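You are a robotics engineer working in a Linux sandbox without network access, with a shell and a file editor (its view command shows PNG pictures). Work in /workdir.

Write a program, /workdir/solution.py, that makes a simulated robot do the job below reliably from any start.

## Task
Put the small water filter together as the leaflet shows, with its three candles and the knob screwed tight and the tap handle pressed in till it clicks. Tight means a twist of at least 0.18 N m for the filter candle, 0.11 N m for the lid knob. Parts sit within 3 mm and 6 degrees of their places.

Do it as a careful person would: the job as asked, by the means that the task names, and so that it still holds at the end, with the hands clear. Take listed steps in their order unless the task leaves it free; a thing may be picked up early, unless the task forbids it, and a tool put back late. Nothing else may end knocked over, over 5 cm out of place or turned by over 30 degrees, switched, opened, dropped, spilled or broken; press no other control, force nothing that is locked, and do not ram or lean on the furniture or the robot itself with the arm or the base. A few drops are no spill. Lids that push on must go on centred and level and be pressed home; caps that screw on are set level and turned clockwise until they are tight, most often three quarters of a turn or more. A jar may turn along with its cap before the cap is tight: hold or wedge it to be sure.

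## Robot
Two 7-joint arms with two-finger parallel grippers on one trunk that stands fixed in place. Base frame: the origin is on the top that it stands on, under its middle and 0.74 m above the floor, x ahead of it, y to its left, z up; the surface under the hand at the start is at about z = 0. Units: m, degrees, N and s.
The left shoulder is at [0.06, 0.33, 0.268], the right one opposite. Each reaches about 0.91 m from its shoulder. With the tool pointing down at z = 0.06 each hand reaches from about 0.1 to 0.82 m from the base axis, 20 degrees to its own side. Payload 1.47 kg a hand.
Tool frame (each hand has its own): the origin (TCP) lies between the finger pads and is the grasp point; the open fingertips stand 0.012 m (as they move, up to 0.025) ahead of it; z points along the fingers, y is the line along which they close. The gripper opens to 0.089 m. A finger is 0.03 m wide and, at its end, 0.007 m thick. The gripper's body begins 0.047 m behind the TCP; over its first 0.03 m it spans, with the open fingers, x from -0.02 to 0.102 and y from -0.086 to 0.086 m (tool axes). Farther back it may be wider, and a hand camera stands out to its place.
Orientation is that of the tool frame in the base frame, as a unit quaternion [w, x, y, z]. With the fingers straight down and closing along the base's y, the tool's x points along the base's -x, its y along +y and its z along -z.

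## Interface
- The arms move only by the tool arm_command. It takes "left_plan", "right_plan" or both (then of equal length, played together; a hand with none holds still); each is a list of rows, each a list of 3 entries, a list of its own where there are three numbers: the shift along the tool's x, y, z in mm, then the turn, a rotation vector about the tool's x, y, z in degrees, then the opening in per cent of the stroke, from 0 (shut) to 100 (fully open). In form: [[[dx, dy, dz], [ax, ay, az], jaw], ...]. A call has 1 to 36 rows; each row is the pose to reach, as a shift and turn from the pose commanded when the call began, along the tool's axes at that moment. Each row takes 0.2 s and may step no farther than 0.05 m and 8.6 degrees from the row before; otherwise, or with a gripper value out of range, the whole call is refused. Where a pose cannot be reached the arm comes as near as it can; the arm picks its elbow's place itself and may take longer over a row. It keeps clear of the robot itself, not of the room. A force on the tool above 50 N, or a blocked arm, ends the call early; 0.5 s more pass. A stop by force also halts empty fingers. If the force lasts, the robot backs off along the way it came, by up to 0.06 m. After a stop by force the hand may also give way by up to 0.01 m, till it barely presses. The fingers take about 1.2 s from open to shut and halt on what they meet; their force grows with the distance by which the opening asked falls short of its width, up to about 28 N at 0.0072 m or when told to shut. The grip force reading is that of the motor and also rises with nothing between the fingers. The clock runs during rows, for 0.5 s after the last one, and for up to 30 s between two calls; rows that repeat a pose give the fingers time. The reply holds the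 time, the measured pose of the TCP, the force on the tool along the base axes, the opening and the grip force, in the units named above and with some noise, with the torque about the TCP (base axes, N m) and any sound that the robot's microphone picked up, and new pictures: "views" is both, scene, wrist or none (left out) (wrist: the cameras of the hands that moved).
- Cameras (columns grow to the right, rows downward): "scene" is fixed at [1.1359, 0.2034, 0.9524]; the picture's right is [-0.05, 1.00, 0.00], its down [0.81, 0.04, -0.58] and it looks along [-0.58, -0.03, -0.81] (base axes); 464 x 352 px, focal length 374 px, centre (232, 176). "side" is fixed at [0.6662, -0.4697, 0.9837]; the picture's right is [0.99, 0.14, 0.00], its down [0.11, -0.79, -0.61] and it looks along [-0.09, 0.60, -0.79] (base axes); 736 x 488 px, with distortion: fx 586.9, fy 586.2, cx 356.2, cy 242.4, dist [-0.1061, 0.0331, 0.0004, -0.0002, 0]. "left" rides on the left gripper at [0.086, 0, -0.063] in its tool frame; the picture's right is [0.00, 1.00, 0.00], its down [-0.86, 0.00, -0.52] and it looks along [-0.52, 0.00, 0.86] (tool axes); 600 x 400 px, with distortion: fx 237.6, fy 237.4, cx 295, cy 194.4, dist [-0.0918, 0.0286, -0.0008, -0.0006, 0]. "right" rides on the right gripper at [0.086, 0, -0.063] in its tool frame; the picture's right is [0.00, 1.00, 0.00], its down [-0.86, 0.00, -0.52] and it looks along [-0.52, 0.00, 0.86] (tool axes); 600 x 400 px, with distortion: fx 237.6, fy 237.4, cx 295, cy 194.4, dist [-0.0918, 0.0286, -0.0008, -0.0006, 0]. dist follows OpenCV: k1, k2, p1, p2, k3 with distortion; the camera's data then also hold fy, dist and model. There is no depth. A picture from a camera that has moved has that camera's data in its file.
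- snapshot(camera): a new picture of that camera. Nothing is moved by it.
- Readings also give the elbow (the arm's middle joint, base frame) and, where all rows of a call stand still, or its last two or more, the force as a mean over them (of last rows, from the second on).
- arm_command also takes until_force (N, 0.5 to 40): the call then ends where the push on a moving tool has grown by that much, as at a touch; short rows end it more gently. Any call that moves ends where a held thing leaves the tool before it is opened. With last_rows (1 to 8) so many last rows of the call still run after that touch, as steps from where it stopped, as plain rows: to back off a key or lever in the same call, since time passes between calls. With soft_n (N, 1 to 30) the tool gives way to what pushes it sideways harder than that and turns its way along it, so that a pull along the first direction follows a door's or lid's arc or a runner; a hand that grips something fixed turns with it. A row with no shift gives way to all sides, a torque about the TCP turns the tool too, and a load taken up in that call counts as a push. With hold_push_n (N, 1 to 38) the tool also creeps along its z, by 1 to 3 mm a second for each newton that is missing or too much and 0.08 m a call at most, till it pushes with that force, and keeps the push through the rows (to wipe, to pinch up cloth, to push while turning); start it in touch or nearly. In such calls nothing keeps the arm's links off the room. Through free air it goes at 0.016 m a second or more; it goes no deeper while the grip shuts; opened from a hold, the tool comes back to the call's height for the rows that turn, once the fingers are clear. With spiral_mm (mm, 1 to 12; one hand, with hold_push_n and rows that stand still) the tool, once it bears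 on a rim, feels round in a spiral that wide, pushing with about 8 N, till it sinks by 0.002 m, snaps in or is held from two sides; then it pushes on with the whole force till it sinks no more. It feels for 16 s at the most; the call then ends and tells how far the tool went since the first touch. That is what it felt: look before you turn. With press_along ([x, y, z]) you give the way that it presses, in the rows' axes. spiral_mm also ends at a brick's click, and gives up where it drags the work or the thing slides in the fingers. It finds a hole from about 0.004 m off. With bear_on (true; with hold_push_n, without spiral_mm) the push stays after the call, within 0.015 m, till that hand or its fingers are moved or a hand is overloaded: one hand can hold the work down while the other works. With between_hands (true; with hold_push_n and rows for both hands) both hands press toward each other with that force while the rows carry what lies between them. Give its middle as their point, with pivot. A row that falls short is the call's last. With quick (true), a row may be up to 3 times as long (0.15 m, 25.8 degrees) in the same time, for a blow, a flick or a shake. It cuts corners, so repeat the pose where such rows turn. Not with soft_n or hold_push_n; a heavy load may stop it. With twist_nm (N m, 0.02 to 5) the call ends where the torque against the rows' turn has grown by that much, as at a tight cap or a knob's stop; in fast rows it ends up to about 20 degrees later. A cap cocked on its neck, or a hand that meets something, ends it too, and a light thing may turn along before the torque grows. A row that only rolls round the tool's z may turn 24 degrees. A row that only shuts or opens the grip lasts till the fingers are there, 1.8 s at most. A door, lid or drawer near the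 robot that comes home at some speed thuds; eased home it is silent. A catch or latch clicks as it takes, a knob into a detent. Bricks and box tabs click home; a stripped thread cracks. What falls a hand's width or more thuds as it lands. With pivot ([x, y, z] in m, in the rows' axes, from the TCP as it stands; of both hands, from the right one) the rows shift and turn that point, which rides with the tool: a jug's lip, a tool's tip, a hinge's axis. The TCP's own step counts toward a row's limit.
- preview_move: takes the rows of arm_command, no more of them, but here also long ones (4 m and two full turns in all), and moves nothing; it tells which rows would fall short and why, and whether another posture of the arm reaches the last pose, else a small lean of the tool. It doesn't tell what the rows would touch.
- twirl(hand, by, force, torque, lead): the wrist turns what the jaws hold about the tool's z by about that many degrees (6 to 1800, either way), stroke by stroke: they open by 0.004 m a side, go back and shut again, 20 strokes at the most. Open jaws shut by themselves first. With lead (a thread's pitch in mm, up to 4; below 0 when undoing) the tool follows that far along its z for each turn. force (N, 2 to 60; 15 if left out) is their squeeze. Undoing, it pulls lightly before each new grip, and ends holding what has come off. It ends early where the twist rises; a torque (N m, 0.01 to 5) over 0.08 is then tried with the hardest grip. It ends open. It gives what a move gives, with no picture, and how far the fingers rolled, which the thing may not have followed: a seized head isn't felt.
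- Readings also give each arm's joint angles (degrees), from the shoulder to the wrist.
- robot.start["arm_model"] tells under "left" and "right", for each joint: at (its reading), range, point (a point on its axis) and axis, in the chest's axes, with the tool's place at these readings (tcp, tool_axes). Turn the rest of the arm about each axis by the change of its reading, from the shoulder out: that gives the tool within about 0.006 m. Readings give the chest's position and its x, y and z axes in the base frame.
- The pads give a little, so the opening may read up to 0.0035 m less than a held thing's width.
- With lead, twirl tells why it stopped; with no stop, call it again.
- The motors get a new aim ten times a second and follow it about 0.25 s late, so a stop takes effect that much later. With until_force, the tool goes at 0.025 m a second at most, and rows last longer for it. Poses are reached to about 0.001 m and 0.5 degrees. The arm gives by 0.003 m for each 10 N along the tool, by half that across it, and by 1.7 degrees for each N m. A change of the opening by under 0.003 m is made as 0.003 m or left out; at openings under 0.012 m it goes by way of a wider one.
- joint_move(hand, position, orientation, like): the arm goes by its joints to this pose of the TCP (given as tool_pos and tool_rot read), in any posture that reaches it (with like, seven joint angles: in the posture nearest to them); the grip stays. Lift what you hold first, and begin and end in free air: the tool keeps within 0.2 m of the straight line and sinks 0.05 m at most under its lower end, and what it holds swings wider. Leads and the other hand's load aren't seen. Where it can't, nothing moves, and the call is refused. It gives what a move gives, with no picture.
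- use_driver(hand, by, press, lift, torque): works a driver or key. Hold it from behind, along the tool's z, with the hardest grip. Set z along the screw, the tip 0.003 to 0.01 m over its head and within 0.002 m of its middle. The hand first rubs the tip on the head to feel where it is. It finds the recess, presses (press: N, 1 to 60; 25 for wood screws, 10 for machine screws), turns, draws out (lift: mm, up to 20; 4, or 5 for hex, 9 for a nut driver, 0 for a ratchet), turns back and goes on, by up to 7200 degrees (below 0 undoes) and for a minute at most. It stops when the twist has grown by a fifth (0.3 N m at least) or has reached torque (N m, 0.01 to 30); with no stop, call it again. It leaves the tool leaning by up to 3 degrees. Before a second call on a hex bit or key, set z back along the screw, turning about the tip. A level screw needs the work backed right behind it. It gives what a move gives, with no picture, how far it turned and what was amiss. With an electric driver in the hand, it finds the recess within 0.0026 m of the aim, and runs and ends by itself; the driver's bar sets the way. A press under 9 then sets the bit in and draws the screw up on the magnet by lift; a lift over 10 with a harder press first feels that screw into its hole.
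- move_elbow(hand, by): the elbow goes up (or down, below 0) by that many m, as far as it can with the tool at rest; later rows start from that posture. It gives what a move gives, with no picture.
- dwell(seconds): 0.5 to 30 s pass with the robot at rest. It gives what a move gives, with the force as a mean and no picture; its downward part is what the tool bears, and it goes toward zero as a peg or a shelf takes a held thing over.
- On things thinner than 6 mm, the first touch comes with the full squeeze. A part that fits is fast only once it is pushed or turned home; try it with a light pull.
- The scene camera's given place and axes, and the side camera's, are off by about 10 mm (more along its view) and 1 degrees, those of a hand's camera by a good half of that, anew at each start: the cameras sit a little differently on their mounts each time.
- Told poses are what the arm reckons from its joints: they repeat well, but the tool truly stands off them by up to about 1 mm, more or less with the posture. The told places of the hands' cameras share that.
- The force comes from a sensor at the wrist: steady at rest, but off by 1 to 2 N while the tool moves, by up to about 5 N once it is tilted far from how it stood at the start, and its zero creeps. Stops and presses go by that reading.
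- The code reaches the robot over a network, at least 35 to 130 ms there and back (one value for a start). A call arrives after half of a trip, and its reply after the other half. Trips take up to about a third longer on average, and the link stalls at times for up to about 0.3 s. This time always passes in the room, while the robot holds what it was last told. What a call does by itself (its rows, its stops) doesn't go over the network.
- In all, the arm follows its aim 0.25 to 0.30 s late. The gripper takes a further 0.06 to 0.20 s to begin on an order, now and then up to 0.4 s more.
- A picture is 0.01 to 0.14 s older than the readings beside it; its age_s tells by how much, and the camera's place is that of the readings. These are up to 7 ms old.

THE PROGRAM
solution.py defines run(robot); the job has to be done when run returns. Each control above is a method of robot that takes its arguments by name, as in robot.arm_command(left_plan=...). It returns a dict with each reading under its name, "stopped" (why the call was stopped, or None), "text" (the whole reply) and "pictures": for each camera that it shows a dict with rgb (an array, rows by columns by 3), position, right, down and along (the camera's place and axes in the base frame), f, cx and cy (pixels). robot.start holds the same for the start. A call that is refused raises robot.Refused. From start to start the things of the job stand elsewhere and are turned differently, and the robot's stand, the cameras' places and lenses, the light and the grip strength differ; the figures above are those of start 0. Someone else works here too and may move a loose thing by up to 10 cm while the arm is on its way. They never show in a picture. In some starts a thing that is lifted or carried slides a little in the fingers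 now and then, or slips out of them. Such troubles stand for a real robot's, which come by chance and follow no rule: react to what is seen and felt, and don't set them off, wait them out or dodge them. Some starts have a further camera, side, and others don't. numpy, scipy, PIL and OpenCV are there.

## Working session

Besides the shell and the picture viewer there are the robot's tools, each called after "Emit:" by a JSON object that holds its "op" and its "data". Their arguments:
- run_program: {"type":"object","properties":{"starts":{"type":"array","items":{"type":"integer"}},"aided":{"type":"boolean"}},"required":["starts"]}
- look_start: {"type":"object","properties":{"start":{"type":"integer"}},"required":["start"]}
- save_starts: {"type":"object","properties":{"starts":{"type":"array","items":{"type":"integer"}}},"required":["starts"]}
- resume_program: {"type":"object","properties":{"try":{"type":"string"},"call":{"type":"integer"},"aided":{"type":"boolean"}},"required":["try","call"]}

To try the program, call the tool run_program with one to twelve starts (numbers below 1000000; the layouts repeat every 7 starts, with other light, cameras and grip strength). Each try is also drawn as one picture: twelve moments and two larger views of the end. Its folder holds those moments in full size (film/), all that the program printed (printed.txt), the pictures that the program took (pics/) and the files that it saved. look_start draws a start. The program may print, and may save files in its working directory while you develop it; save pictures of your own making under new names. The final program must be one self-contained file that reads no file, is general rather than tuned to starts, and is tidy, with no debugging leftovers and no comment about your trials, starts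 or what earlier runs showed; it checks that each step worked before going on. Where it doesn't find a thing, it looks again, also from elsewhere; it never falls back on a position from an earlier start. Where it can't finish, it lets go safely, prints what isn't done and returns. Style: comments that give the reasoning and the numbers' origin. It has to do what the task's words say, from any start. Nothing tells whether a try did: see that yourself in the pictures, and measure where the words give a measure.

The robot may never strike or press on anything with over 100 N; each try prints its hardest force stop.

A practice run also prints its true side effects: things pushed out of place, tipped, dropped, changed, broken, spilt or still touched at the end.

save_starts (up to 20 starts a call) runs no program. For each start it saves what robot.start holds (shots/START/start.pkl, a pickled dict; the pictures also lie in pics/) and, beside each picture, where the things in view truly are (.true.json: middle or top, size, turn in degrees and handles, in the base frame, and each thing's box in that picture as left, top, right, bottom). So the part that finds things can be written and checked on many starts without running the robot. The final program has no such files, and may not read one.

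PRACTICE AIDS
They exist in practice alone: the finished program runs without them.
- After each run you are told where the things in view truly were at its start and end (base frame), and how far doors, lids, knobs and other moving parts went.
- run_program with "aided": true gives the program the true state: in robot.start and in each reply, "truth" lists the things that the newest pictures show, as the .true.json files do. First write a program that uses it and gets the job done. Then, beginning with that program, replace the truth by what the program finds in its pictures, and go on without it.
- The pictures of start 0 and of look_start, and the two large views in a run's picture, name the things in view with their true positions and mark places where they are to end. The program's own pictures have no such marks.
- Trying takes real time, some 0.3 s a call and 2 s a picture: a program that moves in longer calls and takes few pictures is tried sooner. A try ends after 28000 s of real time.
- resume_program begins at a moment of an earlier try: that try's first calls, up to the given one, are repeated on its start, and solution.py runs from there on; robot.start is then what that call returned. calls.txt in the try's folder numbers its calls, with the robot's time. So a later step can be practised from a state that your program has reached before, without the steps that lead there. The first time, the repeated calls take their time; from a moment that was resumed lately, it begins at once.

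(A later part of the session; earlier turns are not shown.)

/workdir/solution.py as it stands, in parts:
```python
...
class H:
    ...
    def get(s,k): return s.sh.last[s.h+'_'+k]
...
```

View /workdir/tmp/a.png

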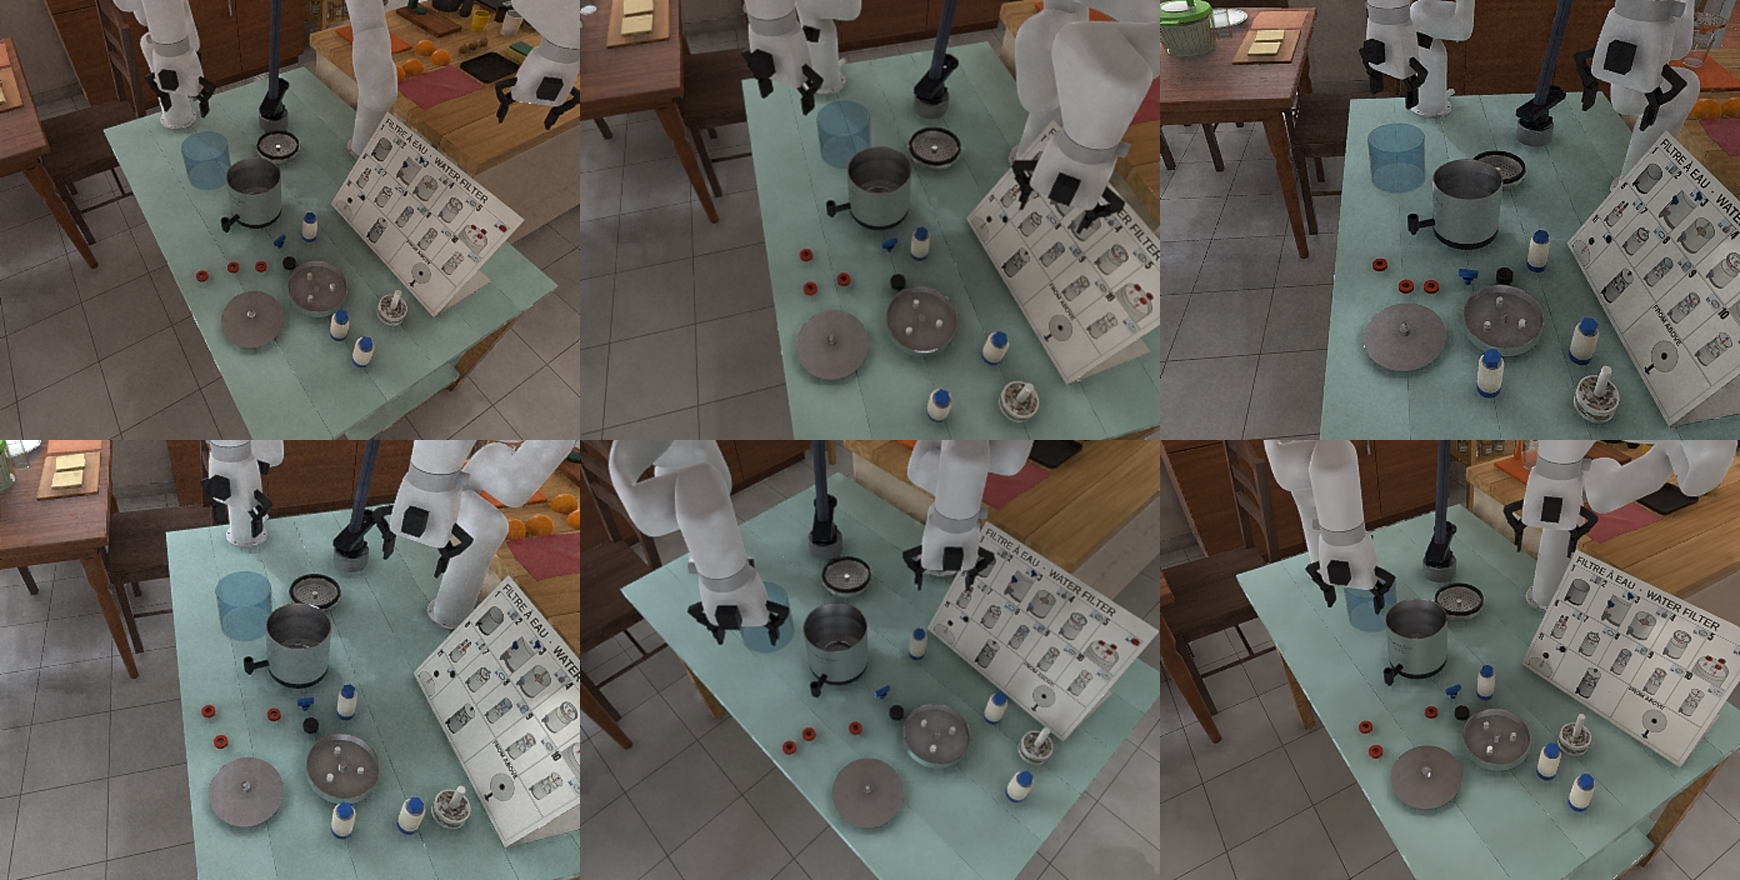

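```bash
mkdir -p /workdir/src; cd /workdir/src; cat > a_core.py <<'EOF'
import math

import cv2
import numpy as np
from scipy import ndimage
from scipy.optimize import least_squares
from scipy.spatial.transform import Rotation

MM = 1e-3
UP = np.array([0.0, 0.0, 1.0])


class Trouble(Exception):
    """A step did not go as it should. The job looks again and repeats the step."""


# ---------------------------------------------------------------------------------------------
# Geometry. Lengths are in metres and angles in degrees, in the base frame.
# ---------------------------------------------------------------------------------------------

def unit(angle):
    return np.array([math.cos(math.radians(angle)), math.sin(math.radians(angle))])


def bearing(vector):
    return math.degrees(math.atan2(vector[1], vector[0]))


def wrap(angle, period=360.0):
    return (angle + period / 2) % period - period / 2


def point(xy, z):
    return np.array([xy[0], xy[1], z], float)


def norm(vector):
    return float(np.linalg.norm(vector))


def turn(axis, angle):
    return Rotation.from_rotvec(np.radians(angle) * np.asarray(axis, float)).as_matrix()


def tool_axes(yaw, lean=0.0):
    """Fingers down and the camera's side toward yaw; lean tips the fingers toward that side."""
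    c, s = unit(yaw)
    return np.array([[c, s, 0], [s, -c, 0], [0, 0, -1.0]]) @ turn([0, 1, 0], lean)


def fingertip(opening):
    """How far the fingertips stand ahead of the TCP: they swing on links 55 mm long."""
    return math.sqrt(0.055 ** 2 - (opening / 2 - 0.0089) ** 2) - 0.030


# ---------------------------------------------------------------------------------------------
# The arms
# ---------------------------------------------------------------------------------------------

STROKE = 0.0888         # the gripper's full opening
SHOULDER_Z = 0.268
UPPER_ARM = (0.293, 0.0525)     # along the link and across it, from robot.start["arm_model"]
FOREARM = (0.3425, 0.0775)
HAND = (0.246, 0.076)           # from the wrist to the TCP, along the tool and across it
ROLL_LIMIT = 168.0      # the last joint ends at 175 degrees; driven past it, the elbow swings out


class Arm:
    """One arm. Its elbow is kept up, in the upright plane through shoulder and hand."""

    def __init__(self, robot, side, readings):
        self.robot, self.side, self.readings = robot, side, readings
        self.sign = 1 if side == "right" else -1
        self.shoulder = np.array(robot.start["arm_model"][side]["point"][0][:2])
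        self.jaw = self.opening
        self.goal = (self.pos, self.rot)

    def read(self, name):
        return self.readings[f"{self.side}_{name}"]

    @property
    def pos(self):
        return np.array(self.read("tool_pos"), float)

    @property
    def rot(self):
        w, x, y, z = self.read("tool_rot")
        return Rotation.from_quat([x, y, z, w]).as_matrix()

    @property
    def yaw(self):
        return wrap(bearing(self.rot[:, 1]) + 90)

    @property
    def opening(self):
        return self.read("opening")

    @property
    def force(self):
        return np.array(self.read("force"), float)

    @property
    def moment(self):
        return np.array(self.read("moment"), float)

    @property
    def roll_left(self):
        """How far the wrist can still roll clockwise."""
        return ROLL_LIMIT - self.sign * self.read("joint angles")[6]

    def outward(self, xy):
        return bearing(np.asarray(xy)[:2] - self.shoulder)

    def posture(self, pos, rot):
        """The elbow-up joint angles for a pose, and how much reach is to spare there."""
        wrist = pos - HAND[0] * rot[:, 2]
        out = norm(wrist[:2] - self.shoulder) - HAND[1]
        rise = wrist[2] - SHOULDER_Z
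        a, b, span = norm(UPPER_ARM), norm(FOREARM), math.hypot(out, rise)
        d = min(span, a + b - 1e-4)
        bend_a, bend_b = bearing(UPPER_ARM), bearing(FOREARM)
        lift = bearing((rise, out)) - math.degrees(math.acos((a * a + d * d - b * b) / (2 * a * d))) - bend_a
        elbow = math.degrees(math.acos((a * a + b * b - d * d) / (2 * a * b))) - bend_a - bend_b
        swing = self.outward(wrist)
        pitch = math.degrees(math.asin(np.clip(rot[:2, 2] @ unit(swing), -1, 1)))
        roll = wrap(swing - bearing(rot[:, 1]) - 90)
        return [self.sign * swing, lift, 0, 180 - elbow, 0, elbow - lift - pitch, self.sign * roll], a + b - span

    def reaches(self, pos, rot):
        angles, spare = self.posture(pos, rot)
        return spare > 0.012 and abs(angles[6]) < ROLL_LIMIT and angles[3] < 150

    def call(self, name, **args):
        reply = getattr(self.robot, name)(**args)
        self.readings.update(reply)
        return reply

    def play(self, rows, **options):
        """Send (shift in m, turn in degrees) rows in the tool's axes; return why they stopped."""
        plan = [[(np.asarray(shift) / MM).tolist(), np.asarray(rotation, float).tolist(),
                 min(100.0, 100 * self.jaw / STROKE)] for shift, rotation in rows]
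        stopped = self.call("arm_command", **{self.side + "_plan": plan}, views="none", **options)["stopped"]
        if stopped and "as was asked" not in stopped and "amount asked" not in stopped and "it sank" not in stopped:
            raise Trouble(stopped)
        return stopped

    def move(self, pos, rot=None, jaw=None, step=0.035, **options):
        """A straight line from the measured pose, so that earlier tracking errors don't add up."""
        self.goal = (np.array(pos, float), self.goal[1] if rot is None else rot)
        self.jaw = self.jaw if jaw is None else jaw
        shift = self.rot.T @ (self.goal[0] - self.pos)
        rotation = Rotation.from_matrix(self.rot.T @ self.goal[1]).as_rotvec(degrees=True)
        count = min(36, max(1, math.ceil(max(norm(shift) / step, norm(rotation) / 7))))
        return self.play([(shift * k / count, rotation * k / count) for k in range(1, count + 1)], **options)

    def to_height(self, z, **options):
        return self.move(point(self.goal[0], z), **options)

    def settle(self):
        """Joint friction leaves the tool up to a millimetre off: measure at rest and correct."""
        self.call("dwell", seconds=0.5)
        for _ in range(2):
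            tilt = Rotation.from_matrix(self.rot.T @ self.goal[1]).as_rotvec(degrees=True)
            if norm(self.goal[0] - self.pos) < 0.4 * MM and norm(tilt[:2]) < 0.3:
                break
            self.move(self.goal[0])

    def travel(self, pos, rot):
        """By the joints. Between two elbow-up postures the hand stays level and arches upward."""
        x, y, z, w = Rotation.from_matrix(rot).as_quat()
        self.goal = (np.array(pos, float), rot)
        stopped = self.call("joint_move", hand=self.side, position=self.goal[0].tolist(),
                            orientation=[float(v) for v in (w, x, y, z)],
                            like=[float(v) for v in self.posture(self.goal[0], rot)[0]])["stopped"]
        if stopped:
            raise Trouble(stopped)

    def grip(self, width):
        self.jaw = width
        self.play([(np.zeros(3), np.zeros(3))])
EOF
cat > /workdir/dev/s1.py <<'EOF'
import pickle
SURVEY=[(.45,.30,150),(.58,.36,-150),(.64,.40,-70),(.66,.30,20),(.60,.05,-20),(.55,.02,-110),(.38,-.10,-60),(.33,0,-170),(.27,.02,40),(.40,.15,100)]
def run(robot):
    rd=dict(robot.start); L=Arm(robot,'left',rd); R=Arm(robot,'right',rd)
    def snap(n):
        o=robot.snapshot(camera='left'); pickle.dump({'pic':o['pictures']['left'],'truth':o.get('truth'),'state':{k:v for k,v in rd.items() if k not in('pictures','text')}},open(n+'.pkl','wb')); return o
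    R.to_height(.38); R.travel([.3,-.45,.35],tool_axes(-30))
    L.to_height(max(.35,L.pos[2])); seals=[]
    for k,(x,y,yaw) in enumerate(SURVEY):
        L.travel([x,y,.33],tool_axes(yaw)); o=snap('s%d'%k); print(k,rd['time_s'],L.pos,rd['left_joint angles'],o['pictures']['left'].get('age_s'))
        s=[t['centre'] for t in o['truth'] if 'seal' in t['name']]
        if len(s)==3: seals=s
    c=np.mean(seals,0)[:2]
    for k,(dy,ox,oy,z) in enumerate([(150,.03,0,.19),(90,0,.07,.2),(30,.06,-.07,.19),(-30,-.02,0,.18),(-90,.06,.07,.19),(-150,0,-.07,.2)]):
        yaw=L.outward(c)+dy; Rm=tool_axes(yaw); p=point(c,z)-Rm@[ox,oy,0]
        if not L.reaches(p,Rm): p[:2]-=unit(L.outward(p))*.05
        L.travel(p,Rm); o=snap('c%d'%k); p0=L.pos; L.call('dwell',seconds=.5); print(k,rd['time_s'],np.round((L.pos-p0)*1000,2)); 
        if k%2: snap('d%d'%k)
EOF
cat a_core.py ../dev/s1.py > ../solution.py
```

```text
(no output)
```

Emit:
{"op": "run_program", "data": {"starts": [1,2,3,4,5,6,7], "aided": true}}

```text
start 1: the program ran to its end; ended at 57 s after 44 calls; force stops 0; side effects: none; picture: runs/025_start1/film.png
truly, at the start (base frame, m): small filter tank middle [0.424, 0.05, 0.068], turned 65.0 degrees; mineral cartridge middle [0.633, 0.467, 0.049], turned 148.0 degrees; candle plate middle [0.619, 0.286, 0.017], turned 135.0 degrees; candle seal middle [0.648, -0.002, 0.004], turned 18.0 degrees; candle seal middle [0.584, 0.133, 0.004], turned -44.0 degrees; candle seal middle [0.604, 0.065, 0.004], turned 164.0 degrees; large gasket middle [0.137, 0.055, 0.029], turned -43.0 degrees; upper chamber middle [0.296, -0.12, 0.058], turned -11.0 degrees; strainer middle [0.137, 0.055, 0.012], turned -43.0 degrees; small filter lid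 middle [0.729, 0.157, 0.022], turned -135.0 degrees; tap handle middle [0.508, 0.162, 0.018], turned -30.0 degrees; filter candle middle [0.759, 0.415, 0.043], turned 119.0 degrees; filter candle middle [0.712, 0.356, 0.043], turned 112.0 degrees; filter candle middle [0.455, 0.23, 0.043], turned -42.0 degrees; lid knob middle [0.562, 0.202, 0.011], turned -45.0 degrees; water filter leaflet middle [0.405, 0.482, 0.133], turned 46.0 degrees
truly, at the end (base frame, m): small filter tank middle [0.424, 0.05, 0.068], turned 65.0 degrees; mineral cartridge middle [0.633, 0.467, 0.049], turned 148.0 degrees; candle plate middle [0.619, 0.286, 0.017], turned 135.0 degrees; candle seal middle [0.648, -0.002, 0.004], turned 18.0 degrees; candle seal middle [0.584, 0.133, 0.004], turned -44.0 degrees; candle seal middle [0.604, 0.065, 0.004], turned 164.0 degrees; large gasket middle [0.137, 0.055, 0.029], turned -43.0 degrees; upper chamber middle [0.296, -0.12, 0.058], turned -11.0 degrees; strainer middle [0.137, 0.055, 0.012], turned -43.0 degrees; small filter lid middle [0.729, 0.157, 0.022], turned -135.0 degrees; tap handle middle [0.508, 0.162, 0.018], turned -30.0 degrees; filter candle middle [0.759, 0.415, 0.043], turned 119.0 degrees; filter candle middle [0.712, 0.356, 0.043], turned 112.0 degrees; filter candle middle [0.455, 0.23, 0.043], turned -42.0 degrees; lid knob middle [0.562, 0.202, 0.011], turned -45.0 degrees; water filter leaflet middle [0.405, 0.482, 0.133], turned 46.0 degrees
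0 8.3 [0.4497 0.2994 0.3304] [3.0, -17.2, 1.3, 117.7, 0.4, 79.3, 154.1] 0.035
1 15.1 [0.5798 0.3598 0.3297] [-4.6, 8.4, 1.5, 90.0, -0.3, 81.6, -153.3] 0.056
2 17.4 [0.6403 0.3999 0.3297] [-5.7, 23.1, -1.7, 69.9, 0.7, 87.2, -77.4] 0.053
3 20.2 [0.6597 0.2999 0.3302] [3.3, 27.3, -0.6, 63.5, 0.3, 89.2, 22.6] 0.043
4 21.6 [0.599  0.0481 0.33  ] [27.6, 29.4, 0.0, 60.3, -0.2, 90.2, 7.8] 0.04
5 24.1 [0.5501 0.02   0.33  ] [30.7, 21.7, 2.1, 71.9, -0.8, 86.4, -77.2] 0.03
6 26.3 [ 0.3793 -0.1002  0.3306] [48.9, 11.6, 5.3, 85.8, -1.3, 82.6, -5.9] 0.04
7 29.3 [ 3.303e-01 -2.000e-04  3.302e-01] [49.5, -10.1, 1.1, 111.0, 0.2, 79.2, -119.4] 0.047
8 34.3 [0.2704 0.0201 0.3299] [53.6, -20.3, 1.9, 120.5, 0.4, 79.8, 95.0] 0.035
9 36.6 [0.3997 0.1493 0.3301] [26.5, -18.2, 1.2, 118.6, 0.6, 79.7, 127.3] 0.042
0 40.4 [ 0.6  1.  -0.1]
1 43.6 [0.2 0.  0. ]
2 46.5 [-0.1  0.1  0. ]
3 49.7 [-0.2 -0.1  0. ]
4 52.9 [-0.1  0.  -0.2]
5 56.8 [0. 0. 0.]

start 2: the program ran to its end; ended at 58 s after 44 calls; force stops 0; side effects: none; picture: runs/025_start2/film.png
truly, at the start (base frame, m): small filter tank middle [0.418, 0.039, 0.068], turned 50.0 degrees; mineral cartridge middle [0.671, 0.512, 0.049], turned 157.0 degrees; candle plate middle [0.619, 0.286, 0.017], turned 135.0 degrees; candle seal middle [0.667, 0.045, 0.004], turned 41.0 degrees; candle seal middle [0.602, -0.013, 0.004], turned -25.0 degrees; candle seal middle [0.612, 0.095, 0.004], turned 125.0 degrees; large gasket middle [0.163, 0.091, 0.029], turned -18.0 degrees; upper chamber middle [0.274, -0.117, 0.058], turned -38.0 degrees; strainer middle [0.163, 0.091, 0.012], turned -18.0 degrees; small filter lid middle [0.748, 0.156, 0.022], turned -136.0 degrees; tap handle middle [0.492, 0.141, 0.018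], turned -34.0 degrees; filter candle middle [0.756, 0.392, 0.043], turned 128.0 degrees; filter candle middle [0.606, 0.437, 0.043], turned 122.0 degrees; filter candle middle [0.466, 0.204, 0.043], turned -74.0 degrees; lid knob middle [0.562, 0.202, 0.011], turned -45.0 degrees; water filter leaflet middle [0.383, 0.479, 0.133], turned 51.0 degrees
truly, at the end (base frame, m): small filter tank middle [0.418, 0.039, 0.068], turned 50.0 degrees; mineral cartridge middle [0.671, 0.512, 0.049], turned 157.0 degrees; candle plate middle [0.619, 0.286, 0.017], turned 135.0 degrees; candle seal middle [0.667, 0.045, 0.004], turned 41.0 degrees; candle seal middle [0.602, -0.013, 0.004], turned -25.0 degrees; candle seal middle [0.612, 0.095, 0.004], turned 125.0 degrees; large gasket middle [0.163, 0.091, 0.029], turned -18.0 degrees; upper chamber middle [0.274, -0.117, 0.058], turned -38.0 degrees; strainer middle [0.163, 0.091, 0.012], turned -18.0 degrees; small filter lid middle [0.748, 0.156, 0.022], turned -136.0 degrees; tap handle middle [0.492, 0.141, 0.018], turned -34.0 degrees; filter candle middle [0.756, 0.392, 0.043], turned 128.0 degrees; filter candle middle [0.606, 0.437, 0.043], turned 122.0 degrees; filter candle middle [0.466, 0.204, 0.043], turned -74.0 degrees; lid knob middle [0.562, 0.202, 0.011], turned -45.0 degrees; water filter leaflet middle [0.383, 0.479, 0.133], turned 51.0 degrees
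0 8.0 [0.4501 0.3004 0.3301] [2.8, -17.1, 1.3, 117.6, 0.4, 79.4, 154.2] 0.049
1 14.9 [0.5801 0.3601 0.3298] [2.3, 8.6, -6.3, 89.7, 1.0, 81.9, -153.9] 0.043
2 17.2 [0.6402 0.4003 0.33  ] [-5.8, 23.0, -1.7, 70.0, 1.0, 87.1, -77.4] 0.023
3 20.0 [0.66   0.2999 0.3303] [4.7, 27.3, -2.8, 63.5, 1.2, 89.2, 22.2] 0.048
4 21.6 [0.5997 0.049  0.3301] [27.7, 29.8, -0.4, 59.6, 0.1, 90.7, 7.1] 0.033
5 24.1 [0.5494 0.0201 0.33  ] [31.1, 21.6, 1.8, 72.0, -0.9, 86.4, -77.0] 0.04
6 26.4 [ 0.3803 -0.1     0.3298] [49.2, 11.6, 4.9, 86.0, -1.1, 82.4, -6.1] 0.038
7 29.6 [3.305e-01 3.000e-04 3.296e-01] [49.6, -10.1, 0.9, 111.0, 0.2, 79.3, -119.6] 0.03
8 34.6 [0.2701 0.0199 0.3296] [53.5, -20.4, 2.0, 120.6, 0.8, 79.6, 94.9] 0.042
9 36.9 [0.3995 0.1498 0.3297] [26.4, -18.4, 1.3, 118.9, 0.5, 79.4, 127.5] 0.052
0 40.8 [ 0.  -0.1  0. ]
1 44.7 [-0.1  0.1  0. ]
2 48.5 [ 0.  -0.1  0.1]
3 51.7 [-0.1  0.   0. ]
4 55.0 [ 0.  -0.2  0.1]
5 58.2 [0.3 0.  0.1]

start 3: the program ran to its end; ended at 59 s after 44 calls; force stops 0; side effects: none; picture: runs/025_start3/film.png
truly, at the start (base frame, m): small filter tank middle [0.457, 0.075, 0.068], turned 57.0 degrees; mineral cartridge middle [0.64, 0.508, 0.049], turned 141.0 degrees; candle plate middle [0.603, 0.306, 0.017], turned 134.0 degrees; candle seal middle [0.637, 0.03, 0.004], turned 25.0 degrees; candle seal middle [0.616, 0.149, 0.004], turned -45.0 degrees; candle seal middle [0.647, 0.111, 0.004], turned 134.0 degrees; large gasket middle [0.221, 0.029, 0.029], turned -25.0 degrees; upper chamber middle [0.386, -0.156, 0.058], turned -55.0 degrees; strainer middle [0.221, 0.029, 0.012], turned -25.0 degrees; small filter lid middle [0.736, 0.191, 0.022], turned -130.0 degrees; tap handle middle [0.561, 0.195, 0.018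], turned -59.0 degrees; filter candle middle [0.57, 0.446, 0.043], turned 156.0 degrees; filter candle middle [0.721, 0.36, 0.043], turned 161.0 degrees; filter candle middle [0.431, 0.273, 0.043], turned -35.0 degrees; lid knob middle [0.508, 0.246, 0.011], turned -55.0 degrees; water filter leaflet middle [0.395, 0.513, 0.133], turned 50.0 degrees
truly, at the end (base frame, m): small filter tank middle [0.457, 0.075, 0.068], turned 57.0 degrees; mineral cartridge middle [0.64, 0.508, 0.049], turned 141.0 degrees; candle plate middle [0.603, 0.306, 0.017], turned 134.0 degrees; candle seal middle [0.637, 0.03, 0.004], turned 25.0 degrees; candle seal middle [0.616, 0.149, 0.004], turned -45.0 degrees; candle seal middle [0.647, 0.111, 0.004], turned 134.0 degrees; large gasket middle [0.221, 0.029, 0.029], turned -25.0 degrees; upper chamber middle [0.386, -0.156, 0.058], turned -55.0 degrees; strainer middle [0.221, 0.029, 0.012], turned -25.0 degrees; small filter lid middle [0.736, 0.191, 0.022], turned -130.0 degrees; tap handle middle [0.561, 0.195, 0.018], turned -59.0 degrees; filter candle middle [0.57, 0.446, 0.043], turned 156.0 degrees; filter candle middle [0.721, 0.36, 0.043], turned 161.0 degrees; filter candle middle [0.431, 0.273, 0.043], turned -35.0 degrees; lid knob middle [0.508, 0.246, 0.011], turned -55.0 degrees; water filter leaflet middle [0.395, 0.513, 0.133], turned 50.0 degrees
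0 7.8 [0.451  0.2998 0.3299] [3.2, -16.9, 1.2, 117.5, 0.1, 79.4, 154.2] 0.038
1 14.7 [0.5805 0.3601 0.3294] [2.5, 8.5, -6.4, 90.1, 1.1, 81.5, -154.0] 0.047
2 17.2 [0.6398 0.4003 0.3304] [-5.8, 23.1, -1.6, 69.7, 0.6, 87.5, -77.0] 0.025
3 20.0 [0.6599 0.2999 0.3303] [4.2, 27.4, -2.1, 63.3, 1.0, 89.4, 22.3] 0.021
4 21.6 [0.5994 0.0487 0.3298] [27.7, 29.7, -0.2, 59.9, 0.0, 90.5, 7.4] 0.024
5 24.2 [0.5496 0.0202 0.3298] [31.5, 21.6, 1.1, 72.1, -0.4, 86.3, -77.3] 0.028
6 26.6 [ 0.3802 -0.1     0.3304] [49.6, 11.5, 4.3, 86.0, -1.0, 82.4, -5.8] 0.023
7 29.8 [0.3295 0.     0.3297] [45.3, -10.4, 4.8, 111.3, 1.0, 79.0, -120.2] 0.022
8 34.9 [0.2701 0.0206 0.3301] [52.6, -20.6, 2.7, 120.7, 0.9, 79.7, 95.0] 0.038
9 37.3 [0.3995 0.1494 0.3299] [26.2, -18.4, 1.5, 118.9, 0.4, 79.5, 127.4] 0.026
0 41.3 [0.7 0.3 0.2]
1 45.4 [0.  0.  0.1]
2 48.5 [-0.1  0.2  0.7]
3 51.9 [-0.2 -0.2  0.1]
4 55.4 [-0.1 -0.3  0. ]
5 58.6 [0.4 0.2 0. ]

start 4: the program ran to its end; ended at 59 s after 44 calls; force stops 0; side effects: none; picture: runs/025_start4/film.png
truly, at the start (base frame, m): small filter tank middle [0.446, 0.065, 0.068], turned 51.0 degrees; mineral cartridge middle [0.584, 0.518, 0.049], turned 130.0 degrees; candle plate middle [0.617, 0.307, 0.017], turned 135.0 degrees; candle seal middle [0.645, -0.01, 0.004], turned 67.0 degrees; candle seal middle [0.575, 0.116, 0.004], turned -38.0 degrees; candle seal middle [0.692, 0.061, 0.004], turned 134.0 degrees; large gasket middle [0.198, -0.004, 0.029], turned -25.0 degrees; upper chamber middle [0.371, -0.105, 0.058], turned -46.0 degrees; strainer middle [0.198, -0.004, 0.012], turned -25.0 degrees; small filter lid middle [0.755, 0.172, 0.022], turned -149.0 degrees; tap handle middle [0.524, 0.165, 0.018], turned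 -45.0 degrees; filter candle middle [0.719, 0.362, 0.043], turned 139.0 degrees; filter candle middle [0.646, 0.461, 0.043], turned 153.0 degrees; filter candle middle [0.485, 0.245, 0.043], turned -74.0 degrees; lid knob middle [0.562, 0.202, 0.011], turned -45.0 degrees; water filter leaflet middle [0.379, 0.543, 0.133], turned 46.0 degrees
truly, at the end (base frame, m): small filter tank middle [0.446, 0.065, 0.068], turned 51.0 degrees; mineral cartridge middle [0.584, 0.518, 0.049], turned 130.0 degrees; candle plate middle [0.617, 0.307, 0.017], turned 135.0 degrees; candle seal middle [0.645, -0.01, 0.004], turned 67.0 degrees; candle seal middle [0.575, 0.116, 0.004], turned -38.0 degrees; candle seal middle [0.692, 0.061, 0.004], turned 134.0 degrees; large gasket middle [0.198, -0.004, 0.029], turned -25.0 degrees; upper chamber middle [0.371, -0.105, 0.058], turned -46.0 degrees; strainer middle [0.198, -0.004, 0.012], turned -25.0 degrees; small filter lid middle [0.755, 0.172, 0.022], turned -149.0 degrees; tap handle middle [0.524, 0.165, 0.018], turned -45.0 degrees; filter candle middle [0.719, 0.362, 0.043], turned 139.0 degrees; filter candle middle [0.646, 0.461, 0.043], turned 153.0 degrees; filter candle middle [0.485, 0.245, 0.043], turned -74.0 degrees; lid knob middle [0.562, 0.202, 0.011], turned -45.0 degrees
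0 12.5 [0.4497 0.3001 0.33  ] [2.9, -17.1, 1.3, 117.7, 0.3, 79.4, 154.1] 0.032
1 19.3 [0.5797 0.3603 0.3299] [-1.2, 8.5, -2.4, 89.8, 0.4, 81.9, -153.4] 0.029
2 21.6 [0.6401 0.4003 0.33  ] [-7.1, 23.1, 0.3, 69.8, -0.3, 87.3, -76.7] 0.032
3 24.4 [0.6601 0.2995 0.33  ] [3.4, 27.6, -0.7, 63.1, 0.3, 89.5, 22.6] 0.03
4 25.8 [0.5996 0.0492 0.3298] [27.6, 29.5, -0.1, 60.2, 0.0, 90.3, 7.4] 0.028
5 28.3 [0.5502 0.02   0.3303] [31.4, 21.6, 1.2, 72.0, -0.4, 86.3, -77.4] 0.025
6 30.6 [ 0.38   -0.0998  0.3296] [49.4, 11.6, 4.5, 85.9, -0.8, 82.5, -6.0] 0.042
7 33.6 [3.301e-01 1.000e-04 3.297e-01] [45.1, -10.4, 4.9, 111.3, 1.1, 79.0, -120.3] 0.047
8 38.6 [0.2699 0.02   0.3298] [53.5, -20.4, 2.0, 120.6, 0.6, 79.6, 95.0] 0.025
9 40.1 [0.401  0.1507 0.3297] [26.0, -18.2, 1.3, 118.7, 0.8, 79.5, 127.1] 0.046
0 43.2 [ 0.  -0.3  0.5]
1 46.3 [ 0.1 -0.1  0.1]
2 49.2 [ 0.   0.5 -0.1]
3 52.4 [-0.1 -0.1  0.2]
4 55.6 [-0.1 -0.1  0. ]
5 58.7 [ 0.3  0.1 -0.1]

start 5: the program ran to its end; ended at 64 s after 44 calls; force stops 0; side effects: none; picture: runs/025_start5/film.png
truly, at the start (base frame, m): small filter tank middle [0.44, 0.051, 0.068], turned 68.0 degrees; mineral cartridge middle [0.644, 0.496, 0.049], turned 159.0 degrees; candle plate middle [0.619, 0.286, 0.017], turned 135.0 degrees; candle seal middle [0.614, 0.008, 0.004], turned 43.0 degrees; candle seal middle [0.598, 0.11, 0.004], turned -32.0 degrees; candle seal middle [0.647, -0.031, 0.004], turned 116.0 degrees; large gasket middle [0.137, 0.069, 0.029], turned -30.0 degrees; upper chamber middle [0.325, -0.125, 0.058], turned -49.0 degrees; strainer middle [0.137, 0.069, 0.012], turned -30.0 degrees; small filter lid middle [0.743, 0.141, 0.022], turned -135.0 degrees; tap handle middle [0.515, 0.169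, 0.018], turned -58.0 degrees; filter candle middle [0.738, 0.442, 0.043], turned 130.0 degrees; filter candle middle [0.561, 0.418, 0.043], turned 160.0 degrees; filter candle middle [0.386, 0.255, 0.043], turned -78.0 degrees; lid knob middle [0.562, 0.202, 0.011], turned -45.0 degrees; water filter leaflet middle [0.402, 0.496, 0.133], turned 42.0 degrees
truly, at the end (base frame, m): small filter tank middle [0.44, 0.051, 0.068], turned 68.0 degrees; mineral cartridge middle [0.644, 0.496, 0.049], turned 159.0 degrees; candle plate middle [0.619, 0.286, 0.017], turned 135.0 degrees; candle seal middle [0.614, 0.008, 0.004], turned 43.0 degrees; candle seal middle [0.598, 0.11, 0.004], turned -32.0 degrees; candle seal middle [0.647, -0.031, 0.004], turned 116.0 degrees; large gasket middle [0.137, 0.069, 0.029], turned -30.0 degrees; upper chamber middle [0.325, -0.125, 0.058], turned -49.0 degrees; strainer middle [0.137, 0.069, 0.012], turned -30.0 degrees; small filter lid middle [0.743, 0.141, 0.022], turned -135.0 degrees; tap handle middle [0.515, 0.169, 0.018], turned -58.0 degrees; filter candle middle [0.738, 0.442, 0.043], turned 130.0 degrees; filter candle middle [0.561, 0.418, 0.043], turned 160.0 degrees; filter candle middle [0.386, 0.255, 0.043], turned -78.0 degrees; lid knob middle [0.562, 0.202, 0.011], turned -45.0 degrees
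0 13.5 [0.4502 0.3004 0.3299] [2.8, -17.2, 1.3, 117.8, 0.3, 79.3, 154.1] 0.045
1 20.4 [0.5801 0.3601 0.3296] [-3.4, 8.5, 0.0, 90.0, 0.2, 81.6, -153.3] 0.052
2 23.0 [0.64   0.3999 0.3301] [-5.0, 23.1, -2.8, 69.8, 1.3, 87.4, -77.6] 0.053
3 25.9 [0.6603 0.2997 0.3301] [2.9, 27.4, 0.0, 63.4, -0.1, 89.2, 23.1] 0.025
4 27.4 [0.5993 0.0491 0.3298] [28.1, 29.9, -1.0, 59.6, 0.4, 90.8, 7.1] 0.053
5 30.1 [0.5499 0.0195 0.3303] [31.7, 21.7, 1.0, 71.8, -0.5, 86.4, -77.5] 0.026
6 32.5 [ 0.38   -0.1001  0.3303] [49.8, 11.8, 4.1, 85.5, -0.8, 82.9, -5.9] 0.037
7 35.7 [0.3301 0.0004 0.3295] [45.5, -10.4, 4.7, 111.3, 0.8, 79.0, -120.0] 0.045
8 40.9 [0.2699 0.0199 0.33  ] [53.7, -20.3, 1.9, 120.4, 0.5, 79.8, 95.4] 0.032
9 42.7 [0.4001 0.1504 0.3304] [26.2, -18.3, 1.5, 118.7, 0.3, 79.6, 127.8] 0.025
0 46.4 [-0.2 -0.3  0.4]
1 49.7 [ 0.   0.  -0.3]
2 53.2 [0.1 0.5 0.3]
3 56.7 [-0.1  0.   0.2]
4 60.3 [-0.1 -0.1  0. ]
5 63.6 [ 0.2  0.  -0.2]

start 6: the program ran to its end; ended at 58 s after 44 calls; force stops 0; side effects: none; picture: runs/025_start6/film.png
truly, at the start (base frame, m): small filter tank middle [0.396, 0.016, 0.068], turned 70.0 degrees; mineral cartridge middle [0.551, 0.414, 0.049], turned 148.0 degrees; candle plate middle [0.583, 0.251, 0.017], turned 135.0 degrees; candle seal middle [0.602, -0.034, 0.004], turned 20.0 degrees; candle seal middle [0.532, 0.097, 0.004], turned -82.0 degrees; candle seal middle [0.658, 0.006, 0.004], turned 130.0 degrees; large gasket middle [0.147, 0.087, 0.029], turned -43.0 degrees; upper chamber middle [0.235, -0.134, 0.058], turned -45.0 degrees; strainer middle [0.147, 0.087, 0.012], turned -43.0 degrees; small filter lid middle [0.696, 0.125, 0.022], turned -131.0 degrees; tap handle middle [0.475, 0.136, 0.018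], turned -49.0 degrees; filter candle middle [0.688, 0.428, 0.043], turned 139.0 degrees; filter candle middle [0.632, 0.362, 0.043], turned 127.0 degrees; filter candle middle [0.449, 0.208, 0.043], turned -35.0 degrees; lid knob middle [0.527, 0.166, 0.011], turned -45.0 degrees; water filter leaflet middle [0.371, 0.51, 0.133], turned 57.0 degrees
truly, at the end (base frame, m): small filter tank middle [0.396, 0.016, 0.068], turned 70.0 degrees; mineral cartridge middle [0.551, 0.414, 0.049], turned 148.0 degrees; candle plate middle [0.583, 0.251, 0.017], turned 135.0 degrees; candle seal middle [0.602, -0.034, 0.004], turned 20.0 degrees; candle seal middle [0.532, 0.097, 0.004], turned -82.0 degrees; candle seal middle [0.658, 0.006, 0.004], turned 130.0 degrees; large gasket middle [0.147, 0.087, 0.029], turned -43.0 degrees; upper chamber middle [0.235, -0.134, 0.058], turned -45.0 degrees; strainer middle [0.147, 0.087, 0.012], turned -43.0 degrees; small filter lid middle [0.696, 0.125, 0.022], turned -131.0 degrees; tap handle middle [0.475, 0.136, 0.018], turned -49.0 degrees; filter candle middle [0.688, 0.428, 0.043], turned 139.0 degrees; filter candle middle [0.632, 0.362, 0.043], turned 127.0 degrees; filter candle middle [0.449, 0.208, 0.043], turned -35.0 degrees; lid knob middle [0.527, 0.166, 0.011], turned -45.0 degrees
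0 12.1 [0.4498 0.3001 0.3306] [3.7, -17.2, 0.7, 117.7, 0.0, 79.4, 154.2] 0.125
1 18.9 [0.5799 0.3602 0.3295] [-0.1, 8.5, -3.5, 89.9, 0.5, 81.7, -153.6] 0.115
2 21.2 [0.6404 0.4006 0.3301] [-6.1, 22.9, -1.2, 70.2, 0.4, 86.9, -76.9] 0.112
3 24.0 [0.6601 0.3002 0.33  ] [4.9, 27.6, -3.2, 63.1, 1.5, 89.5, 22.0] 0.102
4 25.5 [0.5995 0.0493 0.3302] [27.7, 29.5, -0.3, 60.1, 0.0, 90.3, 7.4] 0.127
5 27.9 [0.5497 0.02   0.3303] [31.8, 21.7, 0.7, 71.9, -0.3, 86.4, -77.7] 0.117
6 30.1 [ 0.3798 -0.1     0.33  ] [50.0, 11.5, 4.0, 86.1, -1.0, 82.3, -6.2] 0.123
7 33.2 [ 0.3302 -0.0006  0.3299] [45.7, -10.3, 4.5, 111.2, 0.8, 79.0, -120.2] 0.116
8 38.2 [0.2705 0.02   0.3301] [53.5, -20.2, 2.0, 120.4, 0.6, 79.9, 95.4] 0.119
9 39.6 [0.4001 0.1507 0.3304] [26.7, -18.5, 0.9, 118.9, 0.4, 79.4, 127.4] 0.124
0 42.6 [0.2 0.  1. ]
1 45.7 [ 0.2 -0.2 -0.1]
2 48.6 [0.  0.4 0.2]
3 51.8 [-0.1  0.1  0.1]
4 55.0 [-0.2 -0.2  0. ]
5 58.0 [ 0.2 -0.1 -0.1]

start 7: the program ran to its end; ended at 59 s after 44 calls; force stops 0; side effects: none; picture: runs/025_start7/film.png
truly, at the start (base frame, m): small filter tank middle [0.443, 0.085, 0.068], turned 53.0 degrees; mineral cartridge middle [0.588, 0.43, 0.049], turned 140.0 degrees; candle plate middle [0.619, 0.286, 0.017], turned 135.0 degrees; candle seal middle [0.594, -0.023, 0.004], turned 19.0 degrees; candle seal middle [0.598, 0.112, 0.004], turned -60.0 degrees; candle seal middle [0.654, 0.0, 0.004], turned 139.0 degrees; large gasket middle [0.177, 0.011, 0.029], turned -53.0 degrees; upper chamber middle [0.35, -0.079, 0.058], turned -53.0 degrees; strainer middle [0.177, 0.011, 0.012], turned -53.0 degrees; small filter lid middle [0.756, 0.162, 0.022], turned -137.0 degrees; tap handle middle [0.514, 0.242, 0.018],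 turned -60.0 degrees; filter candle middle [0.633, 0.504, 0.043], turned 162.0 degrees; filter candle middle [0.686, 0.452, 0.043], turned 159.0 degrees; filter candle middle [0.45, 0.276, 0.043], turned -55.0 degrees; lid knob middle [0.562, 0.202, 0.011], turned -45.0 degrees; water filter leaflet middle [0.4, 0.522, 0.133], turned 55.0 degrees
truly, at the end (base frame, m): small filter tank middle [0.443, 0.085, 0.068], turned 53.0 degrees; mineral cartridge middle [0.588, 0.43, 0.049], turned 140.0 degrees; candle plate middle [0.619, 0.286, 0.017], turned 135.0 degrees; candle seal middle [0.594, -0.023, 0.004], turned 19.0 degrees; candle seal middle [0.598, 0.112, 0.004], turned -60.0 degrees; candle seal middle [0.654, 0.0, 0.004], turned 139.0 degrees; large gasket middle [0.177, 0.011, 0.029], turned -53.0 degrees; upper chamber middle [0.35, -0.079, 0.058], turned -53.0 degrees; strainer middle [0.177, 0.011, 0.012], turned -53.0 degrees; small filter lid middle [0.756, 0.162, 0.022], turned -137.0 degrees; tap handle middle [0.514, 0.242, 0.018], turned -60.0 degrees; filter candle middle [0.633, 0.504, 0.043], turned 162.0 degrees; filter candle middle [0.686, 0.452, 0.043], turned 159.0 degrees; filter candle middle [0.45, 0.276, 0.043], turned -55.0 degrees; lid knob middle [0.562, 0.202, 0.011], turned -45.0 degrees
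0 12.3 [0.4499 0.3001 0.3303] [1.4, -17.2, 2.4, 117.7, 1.0, 79.3, 153.4] 0.096
1 19.1 [0.5796 0.3603 0.3302] [1.2, 8.5, -5.0, 89.9, 0.8, 81.8, -153.9] 0.103
2 21.5 [0.6404 0.4003 0.3294] [-6.4, 23.0, -0.7, 70.0, 0.3, 87.1, -77.2] 0.093
3 24.3 [0.6598 0.3004 0.3303] [3.7, 27.3, -1.4, 63.5, 0.7, 89.2, 22.4] 0.099
4 25.8 [0.6001 0.0491 0.3295] [27.9, 30.0, -0.6, 59.5, 0.2, 90.8, 7.3] 0.107
5 28.3 [0.5499 0.0201 0.3304] [31.5, 21.6, 1.2, 72.0, -0.6, 86.3, -77.7] 0.1
6 30.6 [ 0.3797 -0.0999  0.3302] [49.7, 11.7, 4.4, 85.7, -1.2, 82.8, -6.0] 0.114
7 33.7 [ 3.302e-01 -1.000e-04  3.298e-01] [45.4, -10.1, 4.9, 111.0, 0.8, 79.2, -119.9] 0.099
8 38.8 [0.2696 0.0199 0.3298] [54.0, -20.3, 1.6, 120.5, 0.4, 79.8, 95.6] 0.085
9 40.2 [0.4005 0.1502 0.3301] [26.0, -18.3, 1.4, 118.8, 0.7, 79.5, 127.6] 0.107
0 43.5 [-0.3  0.2 -0.1]
1 46.7 [0.4 0.2 0. ]
2 49.7 [0.  0.2 0.3]
3 53.0 [-0.1  0.1  0.2]
4 56.3 [-0.1 -0.1  0.1]
5 59.4 [ 0.2 -0.2  0. ]
```

```bash
cd /workdir; ls -la --time-style=full-iso runs/02[5-9]*/printed.txt runs/03*/printed.txt
```

```text
-rw-r--r-- 1 agent agent 934 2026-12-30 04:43:06.413573148 +0000 runs/025_start1/printed.txt
-rw-r--r-- 1 agent agent 937 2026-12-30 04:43:08.208334173 +0000 runs/025_start2/printed.txt
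-rw-r--r-- 1 agent agent 924 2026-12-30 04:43:09.696317896 +0000 runs/025_start3/printed.txt
-rw-r--r-- 1 agent agent 943 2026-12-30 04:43:10.164317875 +0000 runs/025_start4/printed.txt
-rw-r--r-- 1 agent agent 931 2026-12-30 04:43:40.716316503 +0000 runs/025_start5/printed.txt
-rw-r--r-- 1 agent agent 932 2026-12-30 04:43:35.428316740 +0000 runs/025_start6/printed.txt
-rw-r--r-- 1 agent agent 938 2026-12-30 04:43:35.920316718 +0000 runs/025_start7/printed.txtls: cannot access 'runs/03*/printed.txt': No such file or directory
```

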